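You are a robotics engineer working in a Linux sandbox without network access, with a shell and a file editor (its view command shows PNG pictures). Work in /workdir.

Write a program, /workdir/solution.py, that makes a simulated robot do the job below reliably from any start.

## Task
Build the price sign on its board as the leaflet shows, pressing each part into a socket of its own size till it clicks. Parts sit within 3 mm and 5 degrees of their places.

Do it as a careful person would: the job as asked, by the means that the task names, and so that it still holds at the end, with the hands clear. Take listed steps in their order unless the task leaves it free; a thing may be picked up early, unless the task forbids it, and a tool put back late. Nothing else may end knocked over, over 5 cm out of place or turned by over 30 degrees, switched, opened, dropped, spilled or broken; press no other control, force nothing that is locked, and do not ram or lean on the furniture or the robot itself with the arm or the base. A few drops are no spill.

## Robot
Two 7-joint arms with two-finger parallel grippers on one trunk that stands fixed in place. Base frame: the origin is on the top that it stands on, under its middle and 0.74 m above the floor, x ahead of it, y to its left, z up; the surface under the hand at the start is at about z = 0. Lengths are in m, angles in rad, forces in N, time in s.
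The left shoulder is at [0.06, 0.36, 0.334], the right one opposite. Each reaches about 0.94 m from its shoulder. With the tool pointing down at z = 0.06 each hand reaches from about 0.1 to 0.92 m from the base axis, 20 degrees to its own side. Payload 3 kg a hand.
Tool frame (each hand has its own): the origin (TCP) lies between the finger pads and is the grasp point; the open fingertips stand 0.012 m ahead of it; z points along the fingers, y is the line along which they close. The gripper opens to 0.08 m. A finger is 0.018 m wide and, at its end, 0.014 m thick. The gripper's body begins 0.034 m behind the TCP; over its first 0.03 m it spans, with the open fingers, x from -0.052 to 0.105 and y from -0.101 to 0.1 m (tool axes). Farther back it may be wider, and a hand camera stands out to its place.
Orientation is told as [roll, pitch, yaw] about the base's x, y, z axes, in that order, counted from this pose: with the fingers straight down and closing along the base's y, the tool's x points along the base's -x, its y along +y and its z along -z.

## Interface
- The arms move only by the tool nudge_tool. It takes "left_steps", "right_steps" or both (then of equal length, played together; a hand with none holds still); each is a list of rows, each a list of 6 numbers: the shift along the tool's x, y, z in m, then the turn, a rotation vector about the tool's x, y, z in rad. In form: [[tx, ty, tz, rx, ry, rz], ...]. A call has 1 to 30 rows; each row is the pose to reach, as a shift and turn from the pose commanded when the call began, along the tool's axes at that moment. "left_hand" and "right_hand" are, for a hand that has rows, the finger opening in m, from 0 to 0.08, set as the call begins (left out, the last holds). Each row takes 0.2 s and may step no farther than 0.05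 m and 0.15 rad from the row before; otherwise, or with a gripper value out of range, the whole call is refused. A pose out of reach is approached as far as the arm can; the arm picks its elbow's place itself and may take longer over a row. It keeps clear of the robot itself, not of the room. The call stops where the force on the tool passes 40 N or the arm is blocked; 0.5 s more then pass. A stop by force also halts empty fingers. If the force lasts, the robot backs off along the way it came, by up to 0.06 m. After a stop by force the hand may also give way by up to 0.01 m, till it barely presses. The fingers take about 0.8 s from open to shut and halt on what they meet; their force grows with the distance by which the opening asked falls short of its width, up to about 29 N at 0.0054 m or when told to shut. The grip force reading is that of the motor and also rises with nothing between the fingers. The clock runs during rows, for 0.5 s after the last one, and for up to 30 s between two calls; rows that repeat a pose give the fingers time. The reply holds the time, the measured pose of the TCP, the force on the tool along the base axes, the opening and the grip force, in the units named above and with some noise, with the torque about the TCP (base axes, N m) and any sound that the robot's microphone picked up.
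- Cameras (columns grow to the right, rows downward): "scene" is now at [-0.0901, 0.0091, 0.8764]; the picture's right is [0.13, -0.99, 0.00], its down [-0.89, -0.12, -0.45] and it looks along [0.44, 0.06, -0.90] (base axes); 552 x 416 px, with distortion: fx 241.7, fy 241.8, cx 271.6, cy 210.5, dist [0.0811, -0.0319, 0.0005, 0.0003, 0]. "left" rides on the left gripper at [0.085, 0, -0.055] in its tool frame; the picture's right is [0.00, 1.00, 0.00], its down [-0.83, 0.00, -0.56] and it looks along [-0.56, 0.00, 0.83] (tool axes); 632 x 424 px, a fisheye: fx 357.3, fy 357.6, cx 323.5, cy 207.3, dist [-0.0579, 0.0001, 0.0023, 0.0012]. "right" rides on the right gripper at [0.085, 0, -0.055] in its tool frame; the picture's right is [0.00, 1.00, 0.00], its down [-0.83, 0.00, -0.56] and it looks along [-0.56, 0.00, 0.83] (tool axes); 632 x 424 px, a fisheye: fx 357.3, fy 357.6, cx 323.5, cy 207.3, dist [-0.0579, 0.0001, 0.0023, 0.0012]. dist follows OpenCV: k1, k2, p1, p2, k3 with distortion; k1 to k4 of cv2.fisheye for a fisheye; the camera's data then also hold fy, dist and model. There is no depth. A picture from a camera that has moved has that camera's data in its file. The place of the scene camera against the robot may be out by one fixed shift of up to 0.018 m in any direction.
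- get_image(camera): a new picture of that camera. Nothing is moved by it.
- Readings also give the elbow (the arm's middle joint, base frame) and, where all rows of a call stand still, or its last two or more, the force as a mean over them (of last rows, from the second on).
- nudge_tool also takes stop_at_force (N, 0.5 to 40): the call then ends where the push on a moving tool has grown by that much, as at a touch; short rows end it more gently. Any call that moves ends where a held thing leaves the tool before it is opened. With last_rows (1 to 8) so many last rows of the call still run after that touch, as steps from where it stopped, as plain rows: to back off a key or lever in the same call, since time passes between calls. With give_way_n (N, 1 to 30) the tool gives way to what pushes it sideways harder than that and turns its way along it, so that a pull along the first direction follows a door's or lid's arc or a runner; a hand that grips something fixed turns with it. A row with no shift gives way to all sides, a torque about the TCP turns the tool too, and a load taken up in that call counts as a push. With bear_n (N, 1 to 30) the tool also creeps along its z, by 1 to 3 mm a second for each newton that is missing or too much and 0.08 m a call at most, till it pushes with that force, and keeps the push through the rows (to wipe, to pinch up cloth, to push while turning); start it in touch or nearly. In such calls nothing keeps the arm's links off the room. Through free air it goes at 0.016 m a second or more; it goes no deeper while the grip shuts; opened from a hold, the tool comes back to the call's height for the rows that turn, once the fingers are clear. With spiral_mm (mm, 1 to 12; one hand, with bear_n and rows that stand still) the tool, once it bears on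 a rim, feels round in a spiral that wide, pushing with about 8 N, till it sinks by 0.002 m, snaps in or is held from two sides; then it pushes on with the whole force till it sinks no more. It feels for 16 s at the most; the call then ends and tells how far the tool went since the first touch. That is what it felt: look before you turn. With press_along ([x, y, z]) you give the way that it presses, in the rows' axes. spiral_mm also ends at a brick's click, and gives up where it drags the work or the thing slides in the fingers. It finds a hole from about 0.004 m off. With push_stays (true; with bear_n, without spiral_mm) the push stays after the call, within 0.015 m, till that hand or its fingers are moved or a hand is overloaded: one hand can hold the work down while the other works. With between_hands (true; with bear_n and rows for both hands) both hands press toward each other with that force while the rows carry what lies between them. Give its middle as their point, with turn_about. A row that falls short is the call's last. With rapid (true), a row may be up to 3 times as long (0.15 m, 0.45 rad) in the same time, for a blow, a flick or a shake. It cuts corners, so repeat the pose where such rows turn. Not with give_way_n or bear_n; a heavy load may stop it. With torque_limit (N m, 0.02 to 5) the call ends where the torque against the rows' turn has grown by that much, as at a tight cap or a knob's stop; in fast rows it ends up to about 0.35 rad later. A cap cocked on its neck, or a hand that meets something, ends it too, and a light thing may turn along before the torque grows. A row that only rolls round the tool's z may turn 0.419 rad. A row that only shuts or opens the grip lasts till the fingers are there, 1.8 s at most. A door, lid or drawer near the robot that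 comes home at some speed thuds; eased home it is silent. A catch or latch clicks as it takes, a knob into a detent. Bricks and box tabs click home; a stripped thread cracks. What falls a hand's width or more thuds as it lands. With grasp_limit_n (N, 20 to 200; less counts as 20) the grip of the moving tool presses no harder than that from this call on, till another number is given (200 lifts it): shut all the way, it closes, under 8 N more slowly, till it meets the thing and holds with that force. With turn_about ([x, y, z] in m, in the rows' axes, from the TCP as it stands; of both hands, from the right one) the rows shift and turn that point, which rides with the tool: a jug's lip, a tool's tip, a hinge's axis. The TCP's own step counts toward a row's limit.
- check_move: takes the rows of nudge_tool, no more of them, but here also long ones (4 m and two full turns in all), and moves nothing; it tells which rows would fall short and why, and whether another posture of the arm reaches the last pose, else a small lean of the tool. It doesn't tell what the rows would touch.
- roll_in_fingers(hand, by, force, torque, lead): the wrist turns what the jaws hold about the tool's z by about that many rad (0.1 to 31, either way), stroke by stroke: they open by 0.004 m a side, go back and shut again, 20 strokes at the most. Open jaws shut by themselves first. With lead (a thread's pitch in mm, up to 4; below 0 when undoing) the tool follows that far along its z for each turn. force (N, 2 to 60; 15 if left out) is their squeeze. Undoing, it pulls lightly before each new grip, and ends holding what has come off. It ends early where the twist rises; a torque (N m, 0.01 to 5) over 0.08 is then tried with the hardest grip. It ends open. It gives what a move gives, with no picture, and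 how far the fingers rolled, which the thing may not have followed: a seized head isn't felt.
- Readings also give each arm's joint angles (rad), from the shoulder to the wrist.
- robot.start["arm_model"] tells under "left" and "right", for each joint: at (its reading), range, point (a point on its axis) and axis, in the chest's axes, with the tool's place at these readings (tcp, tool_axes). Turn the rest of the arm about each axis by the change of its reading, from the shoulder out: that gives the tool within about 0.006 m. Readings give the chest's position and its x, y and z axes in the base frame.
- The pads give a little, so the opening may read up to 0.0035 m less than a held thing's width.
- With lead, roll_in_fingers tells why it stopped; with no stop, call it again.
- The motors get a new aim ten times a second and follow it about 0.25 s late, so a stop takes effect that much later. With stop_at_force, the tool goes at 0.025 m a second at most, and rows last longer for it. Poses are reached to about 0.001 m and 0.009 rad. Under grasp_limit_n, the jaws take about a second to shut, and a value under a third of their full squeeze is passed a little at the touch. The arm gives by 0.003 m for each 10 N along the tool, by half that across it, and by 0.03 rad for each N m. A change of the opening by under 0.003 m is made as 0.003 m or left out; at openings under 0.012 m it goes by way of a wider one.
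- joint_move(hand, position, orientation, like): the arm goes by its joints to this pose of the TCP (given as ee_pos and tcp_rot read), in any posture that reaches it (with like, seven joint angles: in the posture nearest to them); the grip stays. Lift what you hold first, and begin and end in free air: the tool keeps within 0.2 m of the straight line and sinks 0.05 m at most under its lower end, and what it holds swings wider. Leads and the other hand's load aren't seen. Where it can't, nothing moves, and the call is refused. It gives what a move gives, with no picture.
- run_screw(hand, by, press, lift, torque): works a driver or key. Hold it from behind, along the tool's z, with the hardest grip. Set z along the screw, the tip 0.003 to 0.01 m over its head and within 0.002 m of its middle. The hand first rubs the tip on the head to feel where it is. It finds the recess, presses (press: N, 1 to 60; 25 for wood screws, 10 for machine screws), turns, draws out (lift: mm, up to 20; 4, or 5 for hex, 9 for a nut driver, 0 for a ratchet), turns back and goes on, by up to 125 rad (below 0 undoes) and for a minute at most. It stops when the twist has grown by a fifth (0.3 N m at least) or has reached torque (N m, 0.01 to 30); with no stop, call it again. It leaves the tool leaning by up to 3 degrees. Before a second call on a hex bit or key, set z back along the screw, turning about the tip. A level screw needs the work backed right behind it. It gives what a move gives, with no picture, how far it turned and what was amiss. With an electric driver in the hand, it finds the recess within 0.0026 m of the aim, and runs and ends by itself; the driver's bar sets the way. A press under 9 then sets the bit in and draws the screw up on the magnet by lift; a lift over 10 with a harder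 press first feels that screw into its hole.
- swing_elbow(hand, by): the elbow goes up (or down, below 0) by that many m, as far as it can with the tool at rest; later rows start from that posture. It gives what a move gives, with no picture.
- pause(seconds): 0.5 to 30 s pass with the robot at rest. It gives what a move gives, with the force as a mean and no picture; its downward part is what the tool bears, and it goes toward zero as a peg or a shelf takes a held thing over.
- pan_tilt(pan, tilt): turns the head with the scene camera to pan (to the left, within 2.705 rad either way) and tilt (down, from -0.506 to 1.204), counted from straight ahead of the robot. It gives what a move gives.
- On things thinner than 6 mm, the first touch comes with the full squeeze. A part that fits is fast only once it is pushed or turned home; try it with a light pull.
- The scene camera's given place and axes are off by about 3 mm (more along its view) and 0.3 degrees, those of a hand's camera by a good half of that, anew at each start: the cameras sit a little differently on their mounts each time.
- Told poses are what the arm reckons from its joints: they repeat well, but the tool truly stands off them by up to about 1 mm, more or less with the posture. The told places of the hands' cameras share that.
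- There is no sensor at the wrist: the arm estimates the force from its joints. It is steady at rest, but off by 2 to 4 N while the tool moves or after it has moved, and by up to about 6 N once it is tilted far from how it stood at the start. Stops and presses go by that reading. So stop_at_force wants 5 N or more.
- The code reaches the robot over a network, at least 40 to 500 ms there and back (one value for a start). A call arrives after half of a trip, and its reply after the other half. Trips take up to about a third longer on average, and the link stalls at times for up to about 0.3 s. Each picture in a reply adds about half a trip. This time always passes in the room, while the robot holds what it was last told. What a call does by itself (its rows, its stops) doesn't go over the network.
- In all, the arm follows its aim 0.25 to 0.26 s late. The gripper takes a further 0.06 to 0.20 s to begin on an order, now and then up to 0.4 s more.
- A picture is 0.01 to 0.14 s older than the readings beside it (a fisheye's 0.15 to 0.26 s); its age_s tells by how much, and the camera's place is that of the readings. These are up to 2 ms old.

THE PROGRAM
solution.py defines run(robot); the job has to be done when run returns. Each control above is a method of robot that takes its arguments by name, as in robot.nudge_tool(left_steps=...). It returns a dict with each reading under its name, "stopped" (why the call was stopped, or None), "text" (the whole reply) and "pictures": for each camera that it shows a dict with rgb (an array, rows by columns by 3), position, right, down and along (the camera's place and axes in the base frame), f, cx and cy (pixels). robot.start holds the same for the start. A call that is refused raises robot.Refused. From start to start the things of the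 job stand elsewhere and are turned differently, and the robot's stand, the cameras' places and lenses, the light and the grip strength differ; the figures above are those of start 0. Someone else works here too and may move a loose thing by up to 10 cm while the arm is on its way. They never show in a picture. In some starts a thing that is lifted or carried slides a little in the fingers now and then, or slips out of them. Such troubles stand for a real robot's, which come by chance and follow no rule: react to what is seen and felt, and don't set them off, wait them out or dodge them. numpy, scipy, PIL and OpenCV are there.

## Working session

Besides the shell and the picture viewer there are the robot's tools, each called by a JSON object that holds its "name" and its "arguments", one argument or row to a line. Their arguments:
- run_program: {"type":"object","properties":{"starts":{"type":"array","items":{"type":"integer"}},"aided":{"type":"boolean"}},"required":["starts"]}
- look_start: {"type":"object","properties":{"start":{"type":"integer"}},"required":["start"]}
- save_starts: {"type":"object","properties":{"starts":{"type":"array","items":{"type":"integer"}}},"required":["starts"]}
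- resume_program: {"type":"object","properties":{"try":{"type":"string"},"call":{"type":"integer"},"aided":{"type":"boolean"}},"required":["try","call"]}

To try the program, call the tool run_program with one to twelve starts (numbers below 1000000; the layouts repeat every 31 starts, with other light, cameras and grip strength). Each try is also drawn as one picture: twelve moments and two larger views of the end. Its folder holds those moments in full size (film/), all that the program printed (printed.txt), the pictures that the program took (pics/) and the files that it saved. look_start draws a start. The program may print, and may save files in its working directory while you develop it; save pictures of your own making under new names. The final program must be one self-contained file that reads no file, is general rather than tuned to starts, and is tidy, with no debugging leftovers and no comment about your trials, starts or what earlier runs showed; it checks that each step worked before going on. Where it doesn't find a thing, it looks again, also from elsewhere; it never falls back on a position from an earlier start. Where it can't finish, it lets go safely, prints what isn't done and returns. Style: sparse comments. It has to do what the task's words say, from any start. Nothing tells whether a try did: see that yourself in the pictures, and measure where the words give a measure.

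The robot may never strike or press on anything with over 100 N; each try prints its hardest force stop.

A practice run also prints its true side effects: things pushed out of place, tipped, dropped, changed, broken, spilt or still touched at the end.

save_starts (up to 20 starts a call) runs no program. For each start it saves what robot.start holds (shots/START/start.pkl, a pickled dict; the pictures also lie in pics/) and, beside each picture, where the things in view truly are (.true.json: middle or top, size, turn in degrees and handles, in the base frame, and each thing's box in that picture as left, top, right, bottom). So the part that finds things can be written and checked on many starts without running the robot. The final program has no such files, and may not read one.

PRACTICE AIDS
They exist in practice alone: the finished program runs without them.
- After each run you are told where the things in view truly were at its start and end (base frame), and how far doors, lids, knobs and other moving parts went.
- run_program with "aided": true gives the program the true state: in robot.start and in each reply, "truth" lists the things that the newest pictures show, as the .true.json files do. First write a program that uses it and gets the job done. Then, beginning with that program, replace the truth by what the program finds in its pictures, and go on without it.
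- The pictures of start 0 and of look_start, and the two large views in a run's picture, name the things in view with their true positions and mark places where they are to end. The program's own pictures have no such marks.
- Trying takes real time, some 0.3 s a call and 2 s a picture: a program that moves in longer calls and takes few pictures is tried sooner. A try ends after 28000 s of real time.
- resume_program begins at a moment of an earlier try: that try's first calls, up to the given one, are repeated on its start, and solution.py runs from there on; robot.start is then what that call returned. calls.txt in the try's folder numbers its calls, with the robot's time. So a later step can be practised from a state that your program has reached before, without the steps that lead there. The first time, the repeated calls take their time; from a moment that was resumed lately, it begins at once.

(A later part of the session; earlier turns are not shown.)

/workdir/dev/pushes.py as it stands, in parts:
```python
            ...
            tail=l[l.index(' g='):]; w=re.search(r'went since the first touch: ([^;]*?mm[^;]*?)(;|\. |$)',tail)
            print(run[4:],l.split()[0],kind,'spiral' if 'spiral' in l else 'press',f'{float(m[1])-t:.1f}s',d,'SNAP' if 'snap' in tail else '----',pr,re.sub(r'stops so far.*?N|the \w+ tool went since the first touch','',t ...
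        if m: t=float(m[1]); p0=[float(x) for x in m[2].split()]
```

```bash
cd /workdir; f(){ sed -n "$2p" runs/$1/log.txt | sed -E "s/ +/ /g; s/'orientation': \[[^]]*\]//; s/'like': \[[^]]*\]//; s/q=\[[^]]*\]//; s/stops so far.*//" | cut -c1-250; }; f 031_start74 136,200; echo; f 031_start79 526,541; echo; f 031_start87 825,840
```

```text
86 [265] joint_move {'hand': 'right', 'position': [0.5462, -0.2614, 0.407], , } -> t=165.8 p=[ 546.5 -260.3 406.8]  F=[-0.1, -0.3, 0.4] w=0.058 g=0.0 
87 [268] joint_move {'hand': 'left', 'position': [0.3977, 0.2505, 0.2067], , } -> t=168.2 p=[397. 250.2 206. ]  F=[0.5, -0.5, 2.0] w=0.032 g=0.0 
88 [270] nudge_tool {'left_steps': '3 rows to [0. 0. 0. 0. 0. 0.]', 'left_hand': 0.08} -> t=169.8 p=[397.1 250.2 206.2]  F=[0.4, -0.5, 1.9] w=0.0799 g=0.0 
89 [272] get_image {'camera': 'left'} -> 
 # note (1.1s) short red bar/0 [345. 190.04 7. ] 134 s=0.74; short green bar/0 [332.44 425.43 6. ] 106 s=0.78; short green bar/0 [442.07 442.06 6. ] -103 s=0.82; blue driver/1 [286.78 267.27 10. ] 78 s=0.61; visor/0 [287.94 342.19 5.67] 30 s=0.92 | l
 # seating_grips (0.1s) left [0.95]
 # seating_grips (0.0s) right []
 # choose (0.0s) ==== right cost 1.50 short red bar/0 [345. 190.04 7. ] 134 s=0.74 spot None
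90 [277] joint_move {'hand': 'left', 'position': [0.5462, 0.2614, 0.407], , } -> t=173.3 p=[545.8 261.4 407.1]  F=[-0.6, 1.0, 0.4] w=0.0799 g=0.2 
91 [279] joint_move {'hand': 'right', 'position': [0.3354, 0.1806, 0.0695], , } -> t=175.5 p=[336.5 181.6 69.5]  F=[0.3, 0.4, 0.1] w=0.058 g=0.0 
92 [281] get_image {'camera': 'right'} -> 
 # note (0.4s) short red bar/0 [346.89 191.04 7. ] 134 s=0.71; blue driver/1 [288.46 269.17 10. ] 79 s=0.56 | loose 17 strays 8
93 [283] nudge_tool {'right_steps': '1 rows to [-0.53 -0.47 20. 2. -0.01 5.04]'} -> t=177.1 p=[336.4 181.5 49.5]  F=[-0.3, 0.1, 0.7] w=0.058 g=0.0 
94 [285] nudge_tool {'right_steps': '2 rows to [-0.67 -0.43 35. -0. 0. 5.04]', 'stop_at_force': 12} -> t=179.1 p=[337.2 182.1 28.9]  F=[0.4, 1.2, 1.4] w=0.058 g=0.3 stopped in row 2 (right hand): the force on the tool changed by as much as was asked;
95 [287] nudge_tool {'right_steps': '2 rows to [ 0.85 0. -40.6 -5. -0. -8. ]'} -> t=181.0 p=[335.9 180.1 69.3]  F=[-1.2, 0.1, 0.0] w=0.058 g=0.0 
 # pick TROUBLE ('the fingers missed the short red bar', array([0.34, 0.18, 0.01]))
 # mount TROUBLE ('the fingers missed the short red bar', array([0.34, 0.18, 0.01]))
96 [289] joint_move {'hand': 'right', 'position': [0.5462, -0.2614, 0.407], , } -> t=183.7 p=[ 545.7 -261.6 407.4]  F=[0.0, 0.5, -0.6] w=0.058 g=0.1 
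97 [291] joint_move {'hand': 'left', 'position': [0.3742, 0.1855, 0.2067], , } -> t=185.6 p=[373.7 185.2 206.2]  F=[0.5, 0.6, 2.1] w=0.0799 g=0.1 
98 [292] get_image {'camera': 'left'} -> 
 # note (0.7s) short red bar/0 [345.67 190.19 7. ] 134 s=0.71; blue driver/1 [287.18 267.5 10. ] 79 s=0.63; visor/0 [288.66 342.05 5.67] 30 s=0.94 | loose 17 strays 5
 # seating_grips (0.1s) left [0.95]
 # seating_grips (0.0s) right []
 # choose (0.1s) ==== right cost 3.24 short red bar/0 [345.67 190.19 7. ] 134 s=0.71 spot None
99 [295] joint_move {'hand': 'left', 'position': [0.5462, 0.2614, 0.407], , } -> t=188.3 p=[545.9 261.8 407.8]  F=[0.1, -0.4, -0.1] w=0.0799 g=0.0 
100 [297] joint_move {'hand': 'right', 'position': [0.3216, 0.1667, 0.0716], , } -> t=190.6 p=[321.1 167. 71.2]  F=[0.5, 0.4, -0.1] w=0.058 g=0.1 
101 [299] get_image {'camera': 'right'} -> 
 # note (0.3s) short red bar/0 [346.54 191.52 7. ] 134 s=0.65; blue driver/1 [288.39 269.94 10. ] 78 s=0.55 | loose 17 strays 5
102 [301] nudge_tool {'right_steps': '1 rows to [-1.63 0.17 22.67 -0.71 4.01 7.33]'} -> t=192.1 p=[326.9 172.5 49.7]  F=[-0.2, 0.2, 1.4] w=0.058 g=0.0 
103 [306] nudge_tool {'right_steps': '2 rows to [-0.61 0.19 34.76 -0.04 -4.99 6.4 ]', 'stop_at_force': 12} -> t=194.1 p=[331.5 178. 31.4]  F=[-1.5, -0.3, 0.3] w=0.058 g=0.0 stopped in row 2 (right hand): the force on the tool changed by as much as wa
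104 [308] nudge_tool {'right_steps': '2 rows to [ 2.77 -0.67 -42.49 3.33 -6. -8.6 ]'} -> t=195.2 p=[320.9 165.8 70.3]  F=[0.6, 1.0, -0.5] w=0.058 g=0.1 
 # pick TROUBLE ('the fingers missed the short red bar', array([0.33, 0.18, 0.02]))
 # mount TROUBLE ('the fingers missed the short red bar', array([0.33, 0.18, 0.02]))
105 [313] joint_move {'hand': 'right', 'position': [0.552, -0.1734, 0.2653], , } -> t=197.4 p=[ 552. -173.8 264.8]  F=[0.0, 1.3, -1.1] w=0.058 g=0.0 
106 [317] joint_move {'hand': 'right', 'position': [0.4204, -0.4331, 0.3883], , } -> t=199.5 p=[ 419.5 -433.2 387.8]  F=[-0.2, 0.8, 0.1] w=0.058 g=0.2 
107 [324] joint_move {'hand': 'left', 'position': [0.401, 0.1447, 0.2046], , } -> t=202.1 p=[401.1 145.5 204.7]  F=[0.7, 1.1, 1.7] w=0.0799 g=0.1 
108 [328] get_image {'camera': 'left'} -> 
 # note (0.6s) short red bar/0 [345.2 190.31 7. ] 134 s=0.76; blue driver/1 [287.24 267.64 10. ] 79 s=0.48; visor/0 [287.95 342.26 5.67] 30 s=0.94 | loose 17 strays 7
 # seating_grips (0.0s) left [0.95]
 # seating_grips (0.0s) right []
 # choose (0.6s) ==== left cost 4.36 short red bar/0 [345.2 190.31 7. ] 134 s=0.76 spot [ 351.51 201.34 7. 1482.19 613.94 613.94]
109 [339] joint_move {'hand': 'left', 'position': [0.3356, 0.1809, 0.0695], , } -> t=206.6 p=[335.7 181.4 70.1]  F=[-0.2, 0.8, -0.4] w=0.0799 g=0.0 
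110 [343] nudge_tool {'left_steps': '3 rows to [0. 0. 0. 0. 0. 0.]', 'left_hand': 0.058} -> t=208.2 p=[335.7 181.4 70. ]  F=[-0.1, 0.9, -0.4] w=0.058 g=0.1 
111 [350] get_image {'camera': 'left'} -> 
 # note (0.4s) short red bar/0 [346.45 190.3 7. ] 134 s=0.67; blue driver/1 [288.48 267.71 10. ] 78 s=0.56 | loose 17 strays 7
112 [352] nudge_tool {'left_steps': '1 rows to [-0.45 -1.07 20.5 -0.01 -2. 6.52]'} -> t=210.6 p=[337.1 180.4 49.1]  F=[1.1, 0.2, 0.4] w=0.058 g=0.0 
113 [357] nudge_tool {'left_steps': '2 rows to [-0.1 0.62 34.6 0. 0. -2.48]', 'stop_at_force': 12} -> t=212.4 p=[337.3 180.5 28.3]  F=[1.2, 0.6, 1.2] w=0.058 g=0.0 stopped in row 2 (left hand): the force on the tool changed by as much as was asked; t
114 [360] nudge_tool {'left_steps': '2 rows to [ 0.53 1.67 -41.7 -1.99 1.99 -9. ]'} -> t=213.5 p=[334.7 181.8 69.6]  F=[0.4, 0.6, -0.3] w=0.058 g=0.0 
 # pick TROUBLE ('the fingers missed the short red bar', array([0.34, 0.18, 0.01]))
 # mount TROUBLE ('the fingers missed the short red bar', array([0.34, 0.18, 0.01]))
115 [364] joint_move {'hand': 'left', 'position': [0.388, 0.2271, 0.2067], , } -> t=216.4 p=[388.6 226.7 207.2]  F=[-0.2, 2.1, 0.2] w=0.058 g=0.0 
116 [366] nudge_tool {'left_steps': '3 rows to [0. 0. 0. 0. 0. 0.]', 'left_hand': 0.08} -> t=218.1 p=[388.7 226.7 207. ]  F=[-0.3, 2.0, 0.2] w=0.0799 g=0.0 
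117 [369] get_image {'camera': 'left'} -> 
 # note (0.7s) short red bar/0 [346.13 188.97 7. ] 134 s=0.80; blue driver/1 [287.46 266.76 10. ] 79 s=0.62; visor/0 [289.14 341.05 5.67] 30 s=0.93 | loose 17 strays 6
 # seating_grips (0.1s) left [0.95]
 # seating_grips (0.0s) right []
 # choose (0.8s) ==== left cost 4.18 short red bar/0 [346.13 188.97 7. ] 134 s=0.80 spot [ 390. 180.85 7. 0. 2221.44 2221.44]
118 [378] joint_move {'hand': 'left', 'position': [0.3409, 0.1719, 0.1101], , } -> t=225.2 p=[341.6 171.7 110.5]  F=[0.1, 0.7, 1.2] w=0.0799 g=0.1 
119 [382] joint_move {'hand': 'left', 'position': [0.364, 0.1706, 0.0721], , } -> t=226.6 p=[364.5 170.6 71.9]  F=[0.3, 0.0, 0.9] w=0.0799 g=0.0 
120 [384] nudge_tool {'left_steps': '3 rows to [0. 0. 0. 0. 0. 0.]', 'left_hand': 0.031999999999892635} -> t=228.3 p=[364.4 170.6 71.9]  F=[0.3, 0.1, 0.8] w=0.0324 g=0.0 
121 [389] get_image {'camera': 'left'} -> 
 # note (0.4s) short red bar/0 [348.01 189.72 7. ] 134 s=0.72; blue driver/1 [290.42 267.33 10. ] 81 s=0.57 | loose 17 strays 6
122 [392] nudge_tool {'left_steps': '2 rows to [ 0.33 -1.65 24.38 4.3 -2.01 5.45]'} -> t=230.1 p=[358.5 177.8 49.7]  F=[0.2, 0.1, 1.4] w=0.0324 g=0.0 
123 [395] nudge_tool {'left_steps': '2 rows to [ 0.27 -0.81 35.32 1.19 0. -1.92]', 'stop_at_force': 12} -> t=232.2 p=[349.9 188.1 17.2]  F=[0.4, 0.5, 1.3] w=0.0324 g=0.0 
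124 [401] nudge_tool {'left_steps': '5 rows to [0. 0. 0. 0. 0. 0.]', 'left_hand': 0.0} -> t=234.3 p=[350. 188.1 17.3]  F=[0.2, 0.0, 1.1] w=0.0169 g=36.9 

 # seating_grips (0.0s) right [0.5]
 # choose (1.6s) ==== right cost 5.95 short green bar/0 [ 143.54 -277.38 6. ] 86 s=0.73 spot [ 248.49 -75.39 6. 1482.19 -613.94 -613.94]
332 [916] joint_move {'hand': 'left', 'position': [0.4204, 0.2869, 0.3883], , } -> t=589.3 p=[420.1 287.4 388.2]  F=[0.4, 0.0, -2.4] w=0.0183 g=0.0 
333 [919] joint_move {'hand': 'right', 'position': [0.2767, -0.0069, 0.3466], , } -> t=592.8 p=[276.5 -6.9 346.2]  F=[0.3, 1.3, 0.3] w=0.0382 g=0.1 
334 [922] joint_move {'hand': 'right', 'position': [0.1507, -0.185, 0.0717], , } -> t=595.2 p=[ 150.5 -185.3 71.7]  F=[-1.5, 0.3, -1.4] w=0.0382 g=0.2 
335 [923] nudge_tool {'right_steps': '3 rows to [0. 0. 0. 0. 0. 0.]', 'right_hand': 0.03199999999992828} -> t=596.9 p=[ 150.6 -185.2 71.7]  F=[-1.4, 0.5, -1.2] w=0.0321 g=0.0 
336 [924] get_image {'camera': 'right'} -> 
 # note (0.2s) short green bar/0 [ 144.54 -277.65 6. ] 85 s=0.73 | loose 10 strays 9
337 [926] nudge_tool {'right_steps': '3 rows to [ 0.02 -1.17 56.64 -2.01 1. 1.5 ]'} -> t=599.1 p=[ 148. -230.7 37.3]  F=[-2.5, -0.5, -0.5] w=0.0321 g=0.1 
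338 [928] nudge_tool {'right_steps': '2 rows to [ 0.3 -0.25 34.55 -0.41 -0. 0.31]', 'stop_at_force': 12} -> t=601.2 p=[ 145.7 -258.4 17.4]  F=[-2.2, 0.4, -1.4] w=0.0321 g=0.0 
339 [930] nudge_tool {'right_steps': '5 rows to [0. 0. 0. 0. 0. 0.]', 'right_hand': 0.0} -> t=603.5 p=[ 145.8 -258.3 17.3]  F=[-2.0, 0.3, -1.4] w=0.0 g=23.7 
340 [931] nudge_tool {'right_steps': '3 rows to [0. 0. 0. 0. 0. 0.]', 'right_hand': 0.03199999999992828} -> t=605.2 p=[ 145.8 -258.3 17.3]  F=[-2.0, 0.4, -1.0] w=0.0319 g=0.0 
341 [933] nudge_tool {'right_steps': '4 rows to [ -0.18 0.82 -91.24 0. -1. -0. ]'} -> t=607.0 p=[ 151. -185. 71.9]  F=[-2.2, -0.5, -1.7] w=0.0319 g=0.2 
 # pick TROUBLE ('the fingers missed the short green bar', array([ 0.15, -0.26, 0.02]))
 # mount TROUBLE ('the fingers missed the short green bar', array([ 0.15, -0.26, 0.02]))
342 [935] joint_move {'hand': 'right', 'position': [0.2366, -0.2585, 0.2], , } -> t=609.1 p=[ 236.5 -259.3 200.2]  F=[1.0, 3.8, 0.6] w=0.0319 g=0.0 

 # seating_grips (0.0s) right [0.44]
 # choose (1.4s) ==== left cost 7.21 yellow dot/0 [171.68 394.71 7. ] 60 s=0.63 spot [ 218.49 -56.95 7. 1482.19 -613.94 -613.94]
521 [1319] joint_move {'hand': 'left', 'position': [0.2335, 0.4469, 0.0717], , } -> t=911.5 p=[233.6 445.9 71.5]  F=[-2.3, 0.4, 1.1] w=0.0182 g=0.0 
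522 [1320] nudge_tool {'left_steps': '3 rows to [0. 0. 0. 0. 0. 0.]', 'left_hand': 0.03498405878574027} -> t=913.1 p=[233.8 446.2 71.6]  F=[-2.4, 0.4, 1.1] w=0.0351 g=0.1 
523 [1321] get_image {'camera': 'left'} -> 
 # note (0.2s) yellow dot/0 [170.54 394.58 7. ] 54 s=0.66 | loose 3 strays 2
524 [1323] nudge_tool {'left_steps': '3 rows to [ 0.66 -3.06 57.39 -89.06 -0.07 67.91]'} -> t=915.0 p=[200.1 414.4 38.2]  F=[-3.0, 1.3, 0.9] w=0.0351 g=0.0 
525 [1324] nudge_tool {'left_steps': '2 rows to [-0.19 -0.14 35.3 -8.48 2.01 3.34]', 'stop_at_force': 12} -> t=917.2 p=[176.6 398.3 16.4]  F=[-2.1, -0.4, 0.8] w=0.0351 g=0.1 
526 [1326] nudge_tool {'left_steps': '5 rows to [0. 0. 0. 0. 0. 0.]', 'left_hand': 0.0} -> t=919.3 p=[176.7 398.4 16.5]  F=[-2.1, -0.4, 1.0] w=0.0196 g=33.4 
527 [1327] nudge_tool {'left_steps': '3 rows to [0. 0. 0. 0. 0. 0.]'} -> t=920.6 p=[176.7 398.4 16.5]  F=[-2.2, -0.3, 0.9] w=0.0196 g=32.8 
528 [1328] nudge_tool {'left_steps': '3 rows to [0. 0. 0. 0. 0. 0.]'} -> t=922.0 p=[176.7 398.4 16.5]  F=[-2.2, -0.3, 0.9] w=0.0196 g=33.4 
529 [1329] nudge_tool {'left_steps': '3 rows to [0. 0. 0. 0. 0. 0.]', 'left_hand': 0.03498405878574027} -> t=923.7 p=[176.7 398.4 16.4]  F=[-2.1, -0.3, 0.7] w=0.0346 g=0.0 
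530 [1331] nudge_tool {'left_steps': '4 rows to [ 0.68 8.62 -92.29 95.25 -6.92 -72. ]'} -> t=925.3 p=[233.9 446.2 72.9]  F=[-3.5, 0.9, 1.2] w=0.0346 g=0.1 
 # pick TROUBLE ('the fingers missed the yellow dot', array([0.18, 0.4 , 0.02]))
 # mount TROUBLE ('the fingers missed the yellow dot', array([0.18, 0.4 , 0.02]))
531 [1333] joint_move {'hand': 'left', 'position': [0.2675, 0.3984, 0.2], , } -> t=927.7 p=[267.6 398.5 199.9]  F=[-1.6, 0.1, 0.8] w=0.0346 g=0.0 
```

```bash
cd /workdir; f(){ sed -n "$2p" runs/$1/log.txt | sed -E "s/ +/ /g; s/'orientation': \[[^]]*\]//; s/'like': \[[^]]*\]//; s/q=\[[^]]*\]//; s/stops so far.*//" | cut -c1-330; }; f 031_start84 822,870
```

```text
516 [1339] nudge_tool {'left_steps': '3 rows to [0. 0. 0. 0. 0. 0.]', 'left_hand': 0.018000000000000002} -> t=897.2 p=[387.8 334.4 38.4]  F=[-0.7, 0.3, 0.9] w=0.0182 g=0.0 
517 [1340] nudge_tool {'left_steps': '2 rows to [ 0.31 -0.31 -45. 0. 0. 0. ]'} -> t=898.2 p=[387.7 334.6 82.6]  F=[-0.9, 2.1, 0.1] w=0.0182 g=0.2 
518 [1342] get_image {'camera': 'left'} -> 
 # fit_board (0.2s) 0.85 n=919 [-0.25 -0.25 -0.6 0.88 -2.39 -1.92]
 # proud (0.2s) -0.17
 # insert (0.8s) done
 # mount (1.7s) ok
 # seating_grips (0.0s) left [0.28]
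 # seating_grips (0.0s) right [1.55, 1.85]
 # choose (0.0s) ==== right cost 2.44 blue driver/1 [501.11 186.82 10. ] 84 s=0.72 spot None
519 [1346] joint_move {'hand': 'left', 'position': [0.2587, 0.6694, 0.3883], , } -> t=902.6 p=[258.5 669.1 388.5]  F=[-0.6, 1.1, 1.8] w=0.0182 g=0.1 
520 [1348] joint_move {'hand': 'right', 'position': [0.4505, 0.1523, 0.1004], , } -> t=904.6 p=[450.8 152.5 100.4]  F=[0.8, 2.2, -1.5] w=0.0483 g=0.1 
521 [1350] joint_move {'hand': 'right', 'position': [0.3078, 0.375, 0.2315], , } -> t=906.6 p=[307.9 375.4 232. ]  F=[-1.1, 3.8, -1.7] w=0.0483 g=0.0 
522 [1352] joint_move {'hand': 'right', 'position': [0.5011, 0.1868, 0.076], , } -> t=908.8 p=[501.7 186.3 75.7]  F=[-0.1, -0.5, -1.1] w=0.0483 g=0.0 
523 [1353] nudge_tool {'right_steps': '3 rows to [0. 0. 0. 0. 0. 0.]', 'right_hand': 0.054} -> t=910.3 p=[501.3 187.4 75.6]  F=[-0.4, -1.0, -0.9] w=0.0541 g=0.1 
524 [1355] get_image {'camera': 'right'} -> 
 # fit_board (0.1s) 0.94 n=128 [ 0.34 0.84 -0.3 7.79 -0.21 -0.31]
 # note (0.2s) blue driver/1 [501.48 188.24 10. ] 84 s=0.56 | loose 4 strays 4
525 [1357] nudge_tool {'right_steps': '1 rows to [-0.09 0.85 19.6 0. -0. 0.37]'} -> t=911.8 p=[501.3 187.8 56.5]  F=[0.9, -0.8, 0.2] w=0.0541 g=0.2 
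526 [1360] nudge_tool {'right_steps': '2 rows to [-0.13 0.52 35.5 -2. 0. 0.37]', 'stop_at_force': 12} -> t=913.9 p=[501.8 187.9 20.9]  F=[0.7, -0.7, -1.0] w=0.0541 g=0.0 
527 [1363] nudge_tool {'right_steps': '5 rows to [0. 0. 0. 0. 0. 0.]', 'right_hand': 0.0} -> t=916.0 p=[501.8 187.8 20.8]  F=[0.6, -0.8, -1.1] w=0.0431 g=30.3 
528 [1366] nudge_tool {'right_steps': '3 rows to [ 0.37 0.4 -55.2 0. -0. 0.37]'} -> t=917.3 p=[500.8 188.3 75.8]  F=[-0.4, 0.3, -0.4] w=0.0431 g=30.0 
 # pick (0.6s) done
529 [1369] joint_move {'hand': 'right', 'position': [0.4712, 0.3167, 0.084], , } -> t=919.4 p=[471.1 317. 84.1]  F=[1.6, 0.4, -1.7] w=0.0431 g=29.8 
530 [1373] get_image {'camera': 'right'} -> 
 # fit_board (0.1s) 0.89 n=451 [-0.54 -0.44 -0.34 5.51 1.19 -2.41]
 # locate (0.7s) 0.69 n=136 [ 0.06 -0.86 0.03 -87.56 -1.31 -0.72]
531 [1376] nudge_tool {'right_steps': '1 rows to [-0.44 -0.93 13.75 -0.84 89.56 2.55]'} -> t=921.4 p=[471.2 315.8 71. ]  F=[1.3, 0.0, -0.6] w=0.0431 g=30.0 
532 [1379] nudge_tool {'right_steps': '1 rows to [-2.52 0.34 22.51 -2.25 -3.46 -5.27]', 'stop_at_force': 12} -> t=923.1 p=[472.2 315.9 47.6]  F=[0.5, 0.0, -1.9] w=0.0431 g=30.0 
533 [1382] get_image {'camera': 'right'} -> 
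 # fit_board (0.1s) 0.84 n=480 [-0.06 -0.17 -0.13 4.94 1.23 1.14]
 # locate (0.8s) 0.89 n=57 [ -0.05 5.51 -0.63 411.55 0.47 -0.06]
534 [1387] nudge_tool {'right_steps': '5 rows to [ 4.22 0.24 0.46 8.52 -409. 3.31]'} -> t=926.1 p=[468.4 315.6 47.9]  F=[0.8, -0.6, -1.3] w=0.0431 g=30.4 
535 [1406] nudge_tool {'right_steps': '3 rows to [0. 0. 0. 0. 0. 0.]', 'bear_n': 25, 'press_along': [0.31456656061611776, 0.0037969315471600724, 0.9492278242092214], 'spiral_mm': 3} -> t=935.0 p=[464.2 312.5 40.6]  F=[0.4, 0.6, 0.0] w=0.0431 g=30.2 stopped in row 3 (right hand): it sank and bears again, or is held from two sides
 # bear (0.0s) clicked False
536 [1410] nudge_tool {'right_steps': '6 rows to [ 4.76 0.07 13.17 0. 0. 0. ]', 'stop_at_force': 25} -> t=937.0 p=[464.3 312.5 40.5]  F=[0.9, -1.3, 0.0] w=0.0431 g=30.2 stopped in row 6 (right hand): the force on the tool changed by as much as was asked; the commanded pose now lies on the row's line, as far along as the tool got
537 [1412] nudge_tool {'right_steps': '3 rows to [0. 0. 0. 0. 0. 0.]', 'right_hand': 0.049999999999999996} -> t=938.5 p=[464.2 312.5 40.5]  F=[0.9, -0.5, -0.9] w=0.0502 g=0.0 
538 [1414] nudge_tool {'right_steps': '2 rows to [-15.39 -0.21 -42.29 0. 0. 0. ]'} -> t=939.6 p=[463.5 312.3 84.8]  F=[1.1, 1.0, -1.9] w=0.0502 g=0.1 
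539 [1416] get_image {'camera': 'right'} -> 
 # fit_board (0.2s) 0.84 n=364 [ -0.35 -1.46 -0.49 4.63 -1.29 -11.25]
 # proud (0.2s) inf
 # insert TROUBLE ('the blue driver is not in its socket', array([0.47, 0.32, 0.02]))
 # mount TROUBLE ('the blue driver is not in its socket', array([0.47, 0.32, 0.02]))
540 [1421] joint_move {'hand': 'right', 'position': [0.5462, -0.2614, 0.407], , } -> t=943.2 p=[ 545.9 -261.8 407.1]  F=[1.2, 0.1, -1.3] w=0.0502 g=0.0 
541 [1424] joint_move {'hand': 'left', 'position': [0.51, 0.316, 0.2067], , } -> t=946.1 p=[510.2 316.1 206.3]  F=[-0.4, 0.6, 1.1] w=0.0182 g=0.1 
542 [1428] nudge_tool {'left_steps': '3 rows to [0. 0. 0. 0. 0. 0.]', 'left_hand': 0.08} -> t=948.0 p=[510.6 315.9 207. ]  F=[0.7, 0.0, 0.5] w=0.08 g=0.0 
543 [1430] get_image {'camera': 'left'} -> 
 # fit_board (0.1s) 0.76 n=823 [-1.06 -2.69 0.13 1.55 1.54 -9.36]
 # note (0.2s) blue driver/0 [526.06 321.25 8.7 ] -95 s=0.59 | loose 4 strays 4
```

```bash
cd /workdir/dev; export OMP_NUM_THREADS=1; python3 pics.py 031_start84 530 533 539 031_start74 92 031_start79 336 031_start87 523; cat common.py | head -60; cat ../src/d_vision.py
```

```text
import pickle,sys,glob,json,time,os
SRC=os.environ.get('SRC','/workdir/src')
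def use(*names):
    exec(compile(''.join(open(f'{SRC}/{n}.py').read() for n in names),'src','exec'),globals())
import os
use(*sorted(f[:-3] for f in os.listdir(SRC) if f.endswith('.py')))
np.set_printoptions(precision=2,suppress=True,linewidth=170)
def toolpose(o,side): return pose(o[side+'_ee_pos'],Rotation.from_euler('xyz',o[side+'_tcp_rot']).as_matrix()@DOWN)
def snapview(f):
    o=pickle.load(open(f,'rb')); side=list(o['pictures'])[0]; return View(o['pictures'][side]),o,side
def overlay(v,items,s=3,pad=25,gamma=0.6,whole=False):
    pts=[]
    for shape,T,others in items:
        P,n,c=outline(v,shape,T,others); pts.append(v.project(apply(T,P)))
    pts=np.vstack(pts); lo=np.maximum(pts.min(0)-pad,0).astype(int); hi=np.minimum(pts.max(0)+pad,v.size).astype(int)
    if whole: lo,hi=np.array([0,0]),v.size
    im=(255*(v.rgb[lo[1]:hi[1],lo[0]:hi[0]]/255)**gamma).astype(np.uint8); im=cv2.resize(im,None,fx=s,fy=s,interpolation=cv2.INTER_CUBIC)
    for p in pts: cv2.circle(im,tuple((((p-lo+0.5)*s-0.5)*16).astype(int)),16,(255,255,0),-1,cv2.LINE_AA,4)
    return im
from mont import mont
def draw(v,solids,s=1.5,im=None,col=(255,0,0)):
    if im is None: im=cv2.resize((255*(v.rgb/255)**0.6).astype(np.uint8),None,fx=s,fy=s,interpolation=cv2.INTER_CUBIC)
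    for so in solids:
        for a,b,_,_ in so.edges():
            P=np.linspace(a,b,20); ok=(unit(P-v.eye)@v.T[:3,2])>0.3
            if ok.sum()>1: cv2.polylines(im,[((v.project(P[ok])+0.5)*s).astype(np.int32)],False,col,1)
    return im
def loadview(f):
    d=pickle.load(open(f,'rb')); return View(d['pic'],d['T'])
def surveyview(f):
    d=pickle.load(open(f,'rb')); so=[];B=[]
    for side,q in d['q'].items():
        c=Chain(side); own=side==d['side']; T=d['tool'] if own else c.tool(q)
        so+=[s.moved(T) for s in fingers(0.08)+PALM+([] if own else STALK)]; B.append(np.c_[c.balls(q)[0],RADIUS][FRAME<(6 if own else 8)])
    return View(d['pic'],d['T'],so,np.vstack(B))
def truth(n):
    tr=[]
    for f in glob.glob(f'/workdir/shots/{n%31}/pics/*.true.json'):
        for t in json.load(open(f))['things']:
            if not any(np.allclose(t['centre'],u['centre']) for u in tr): tr.append(t)
    return tr
def heading(T): return np.arctan2(T[1,0],T[0,0])
def dview(f):
    d=pickle.load(open(f,'rb')); so=[];B=[]
    for side,q in d['q'].items():
        c=Chain(side); own=side==d['side']; T=d['tools'][side]
        so+=[s.moved(T) for s in fingers(d['opening'][side])+PALM+([] if own else STALK)]; B.append(np.c_[c.balls(q)[0],RADIUS][FRAME<(6 if own else 8)])
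    return View(d['pic'],d['T'],so,np.vstack(B)),d
def vfile(run,n): return glob.glob(f'/workdir/runs/{run}/v{n:04d}_*.pkl')[0]
def bench_of(d):
    b=Bench(); b.board,b.leaflet=d['board'],d['leaflet']; b.edge=d.get('edge',0.535); b.stands=[prism(STAND,'y',(-228,228),'paper').moved(b.leaflet)]
    for k,S in d['seated']: b.seat(KINDS[k],[s for s in KINDS[k].sockets if np.allclose(s,S)][0])
    return b
def pp(p): return f'{p.kind.name}/{p.kind.attitude(p.T)} {middle(p) * 1e3} {np.degrees(np.arctan2(p.T[1, 0], p.T[0, 0])):.0f} s={p.score:.2f}'


# ---------------------------------------------------------------- finding things

Part = namedtuple('Part', 'kind T score')
FAINT = 2.2


def middle(part):
    return apply(part.T, part.kind.middle)


def distance(a, b):
    return np.linalg.norm((a - b)[:2])


def disc(n):
    return cv2.getStructuringElement(cv2.MORPH_ELLIPSE, (n, n))


def chart(low, high, step, z):
    x, y = (np.arange(a, b, step) for a, b in zip(low, high))
    return np.stack(np.broadcast_arrays(x[:, None], y, z), -1)


def overhead(view, P, solids=()):
    """The picture laid onto a grid of points, and where it shows them."""
    uv = np.float32(view.project(P))
    coarse = P[2::5, 2::5]
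    shown = cv2.erode(np.uint8(view.shows(coarse.reshape(-1, 3), solids).reshape(coarse.shape[:2])), np.ones((3, 3)))
    return (cv2.remap(view.tinted, uv[..., 0], uv[..., 1], cv2.INTER_LINEAR),
            cv2.resize(shown, P.shape[1::-1], interpolation=cv2.INTER_NEAREST) > 0)


def mosaic(views, P):
    """Each point's colour from the view that sees it most steeply."""
    picture, best = np.ones(P.shape, np.float32), np.zeros(P.shape[:2])
    for view in views:
        colours, shown = overhead(view, P, MAST)
        steep = shown * unit(view.eye - P)[..., 2]
        picture[steep > best], best = colours[steep > best], np.maximum(best, steep)
    return picture, best > 0


def match(picture, P, pattern, radius, angle):
    """At each place, the picture's mean in a turned pattern's first area less that in its second, if it has one."""
    step = P[1, 0, 0] - P[0, 0, 0]
    n = int(radius / step)
    G = apply(spin('z', -angle), chart([-n * step] * 2, [(n + 0.5) * step] * 2, step, 0.0))
    weights = sum(sign * area / area.sum() for sign, area in zip((1, -1), pattern(G)))
    picture = cv2.copyMakeBorder(np.float32(picture), n, n, n, n, cv2.BORDER_REPLICATE)
    return cv2.matchTemplate(picture, np.float32(weights), cv2.TM_CCORR)


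def peak(score, P, angle):
    return score.max(), pose(P[np.unravel_index(score.argmax(), score.shape)]) @ spin('z', angle)


def beyond(P, size):
    return (abs(P[..., :2]) - np.asarray(size) / 2).max(-1)


def board_guesses(views, P, bare):
    """Poses at which a dark plate is seen, this share of it with pale rims; the best first."""
    picture, shown = mosaic(views, P)
    dark = np.clip(0.62 - cv2.erode(picture[..., 2], disc(5)), -0.2, 0.2) * shown
    light = np.log(cv2.GaussianBlur(picture.max(2), (0, 0), 0.8) + 0.1)
    ridges = np.clip(light - cv2.blur(light, (7, 7)), -0.2, 0.4) * bare

    def plate(G):
        out = beyond(G, BOARD)
        return (out < 0) * (1 + 2 * (out > -0.015)), (out > 0.004) & (out < 0.02)

    def rims(G):
        off = np.min([abs(beyond(apply(inv(S), G), kind.foot) - 1.3 * MM) for kind in KINDS for S in kind.sockets], axis=0)
        return off < 2 * MM, (off > 2 * MM) & (off < 8 * MM)

    found = [peak(match(dark, P, plate, 0.18, a) + match(ridges, P, rims, 0.18, a), P, a) for a in np.arange(0, 6.28, 0.05)]
    return [T for _, T in sorted(found, key=lambda f: -f[0])]


def paper(views, P):
    """How much each point looks like paper rather than the blue table, and where any view shows it."""
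    picture, shown = mosaic(views, P)
    pale = np.clip(np.log((picture[..., 0] + 0.05) / (picture[..., 2] + 0.05)) / 0.2, 0, 1)
    return pale * (picture[..., 0] > 0.45) * (chroma(picture).max(2) < 0.42) * shown, shown


def find_leaflet(views, P, board):
    """The middle of the lower edge of the leaflet that stands behind the board, after its score."""
    def edge(G):
        strip = beyond(G - [0.008, 0, 0], (0.016, 0.432)) < 0
        return strip, ~strip & (beyond(G, (0.032, 0.52)) < 0)

    pale, near = paper(views, P)[0], (abs(P[..., 1] - board[1, 3]) < 0.35) & (P[..., 0] > board[0, 3])
    return max((peak(match(pale, P, edge, 0.27, a) * near, P, a) for a in np.arange(-0.3, 0.3, 0.012)), key=lambda f: f[0])


def find_stands(views, leaflet):
    """Solids for the leaflet and for whatever else stands in line with it."""
    G = chart([0.002, -0.9], [0.021, 0.9], 2 * MM, 0.0)
    pale, shown = paper(views, apply(leaflet, G))
    table = ndimage.median_filter(paper(views, apply(leaflet, G - [0.06, 0, 0]))[0].mean(0), 75)
    y = G[0, :, 1]
    taken = (pale.mean(0) > 0.5 + 0.45 * table) | ~shown.all(0) | (abs(y) > 0.64) | (abs(y) < 0.21)
    taken = ndimage.binary_closing(ndimage.binary_opening(taken, np.ones(12)), np.ones(25))
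    return [prism(STAND, 'y', (y[run][0] / MM - 4, y[run][-1] / MM + 4), 'paper').moved(leaflet)
            for run, in ndimage.find_objects(ndimage.label(taken)[0])]


def find_edge(views, leaflet):
    """How far to the left of the leaflet's middle the blue table ends."""
    G = chart([-0.3, 0.5], [0, 0.72], 3 * MM, 0.0)
    picture, shown = mosaic(views, apply(leaflet, G))
    r, g, b = np.moveaxis(chroma(picture), -1, 0)
    other = ((g - (r + b) / 2 > 0.03) | (picture.mean(2) < 0.3)) & shown
    return G[0, np.argmax(np.r_[other.sum(0) > 0.5 * shown.sum(0) + 5, True]) - 1, 1]


def morph(mask, operation, size):
    return cv2.morphologyEx(np.uint8(mask), operation, disc(size)) > 0


def colour_masks(picture, gain=1.0):
    """Where each colour is seen; a gain lets fainter ones pass."""
    r, g, b = np.moveaxis(chroma(gain * picture + (1 - gain) * picture.mean(2, keepdims=True)), -1, 0)
    return {'red': (r > 0.46) & (g < 0.255), 'yellow': (b < 0.17) & (g > 0.28) & (r > 0.39),
            'green': (g > 0.385) & (r < 0.33), 'blue': (b - r > 0.04 * gain) & (b - g > 0.035 * gain)}


def patches(picture):
    """For each colour, where it is plain to see and the faint pixels that join those."""
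    plain, faint = colour_masks(picture), colour_masks(picture, FAINT)
    return {c: ndimage.binary_propagation(m, np.ones((3, 3)), morph(m | faint[c], cv2.MORPH_CLOSE, 1 if c == 'blue' else 5))
            for c, m in plain.items()}


def convex(mask):
    out = np.zeros(mask.shape, np.uint8)
    for border in cv2.findContours(np.uint8(mask), cv2.RETR_EXTERNAL, cv2.CHAIN_APPROX_SIMPLE)[0]:
        cv2.fillConvexPoly(out, cv2.convexHull(border), 1)
    return out > 0


class Blobs:
    """What stands out from the table in one view, on a chart with a pixel for each millimetre."""

    def __init__(self, view, centre, radius, solids):
        self.view, self.P = view, chart(centre[:2] - radius - 0.06, centre[:2] + radius + 0.06, MM, 0.009)
        picture, self.shown = overhead(view, self.P, solids)
        picture = cv2.GaussianBlur(picture, (0, 0), 0.8)
        self.masks = patches(picture)
        self.bodies = {c: convex(morph(m, cv2.MORPH_CLOSE, 9 if c == 'blue' else 1)) for c, m in self.masks.items()}
        around = cv2.morphologyEx(cv2.medianBlur(np.minimum(picture[..., 2], 1.2), 5), cv2.MORPH_CLOSE, np.ones((65, 65)))
        self.masks['black'] = (picture[..., 2] < 0.58 * around) & ~np.any(list(self.masks.values()), axis=0)
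        self.bodies['black'] = self.masks['black'] & self.shown & ~np.any(list(self.bodies.values()), axis=0)
        self.near = np.linalg.norm(self.P[..., :2] - centre[:2], axis=2) < radius

    def __iter__(self):
        """Each blob's colour and points."""
        for colour, mask in self.bodies.items():
            n, labels, _, middles = cv2.connectedComponentsWithStats(np.uint8(morph(mask, cv2.MORPH_OPEN, 15 if colour == 'black' else 5)))
            for i in range(1, n):
                own = labels == i
                if self.near[int(middles[i, 1]), int(middles[i, 0])] and own.sum() > 70 and self.shown[own].mean() > 0.3:
                    yield colour, self.P[own]

    def overlap(self, kind, T):
        """How well the part's own colours cover what is seen about it."""
        P = self.P[::2, ::2]
        reach = (np.linalg.norm(P[..., :2] - apply(T, kind.middle)[:2], axis=2) < kind.length / 2 + 0.03) & self.shown[::2, ::2]
        colours = first_hit(kind.shape.at(T), self.view.eye, unit(P[reach] - self.view.eye))[1]
        main, black = (self.masks[c][::2, ::2][reach] for c in (kind.colour, 'black'))
        agree = (black & (colours == 'black')) | (main & (colours == kind.colour)) | (~main & (colours == 'metal'))
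        close = cdist(P[reach], P[reach][colours != '']).min(1, initial=1) < 6 * MM
        return agree.sum() / (((main & close) | (colours != '')).sum() + 1)

    def centred(self, kind, T, points):
        """The pose, shifted so that the part's colour is seen where these points are."""
        V = np.vstack([s.V for s in kind.shape.solids if s.colour == kind.colour])
        for _ in range(2):
            seen = self.view.ground(self.view.project(apply(T, V)), points[0, 2])
            m = cv2.moments(cv2.convexHull(np.float32(seen[:, :2] / MM)))
            T = shifted(T, [*(points.mean(0)[:2] - np.array([m['m10'], m['m01']]) / m['m00'] * MM), 0])
        return T

    def identify(self, colour, points, known):
        """The part that explains a blob best; it may be one of the known."""
        spread, axes = np.linalg.eigh(np.cov(points[:, :2].T))
        start = pose([*points.mean(0)[:2], 0]) @ spin('z', np.arctan2(axes[1, 1], axes[0, 1]))
        pixel = np.linalg.norm(points.mean(0) - self.view.eye) / self.view.pic['f']
        reaches = np.maximum(np.array([4, 2.5, 1.5]) * MM / pixel, 2)
        guesses = [(p.kind, settle(self.view, p.kind, p.kind.put(p.T), reaches)) for p in known
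                   if p.kind.colour == colour and distance(middle(p), points.mean(0)) < 0.03]
        for kind in KINDS:
            if kind.colour != colour or abs(np.sqrt(12 * spread[1]) - kind.length) > 0.025:
                continue
            turns = np.arange(0, 6.2, np.pi / 6 if len(kind.turns) == 4 else np.pi)
            for rest in kind.rests:
                for turn in turns if rest is kind.rests[0] else turns[:len(turns) // len(kind.turns)]:
                    T = self.centred(kind, start @ spin('z', turn) @ rest, points)
                    guesses.append((kind, settle(self.view, kind, T, reaches)))
        guesses = [(kind, settle(self.view, kind, f.T, (3, 2))) for kind, f in sorted(guesses, key=lambda g: -g[1].score)[:4]]
        return max((Part(kind, f.T, f.score * self.overlap(kind, f.T)) for kind, f in guesses), key=lambda p: p.score, default=None)


def settle(view, kind, T, reaches):
    """Fit a part that rests on a level surface."""
    return fit(view, kind.shape, T, [4 * MM, 4 * MM, 0, 0, 0, 0.15], view.solids, reaches, pose(apply(T, kind.middle)))


def locate(view, kind, T, hand, sigma, others=()):
    """Fit a part in a hand's fingers, where it may have slid or swung."""
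    others = view.solids + list(others)
    best = fit(view, kind.shape, T, sigma, others, frame=hand)
    if best.score < 0.75:
        for x, z, swing in itertools.product((0, -0.005, 0.005), (0, -0.004, 0.004), (0, -0.25, 0.25)):
            start = hand @ twist([x, 0, z, 0, swing, 0]) @ inv(hand) @ T
            f = fit(view, kind.shape, start, sigma * np.array([2, 1, 2, 1, 3, 1]), others, (12, 8, 5, 3, 2, 2), hand)
            if f.score > best.score + 0.05 and f.count > 0.5 * best.count:
                best = f
    return best
```

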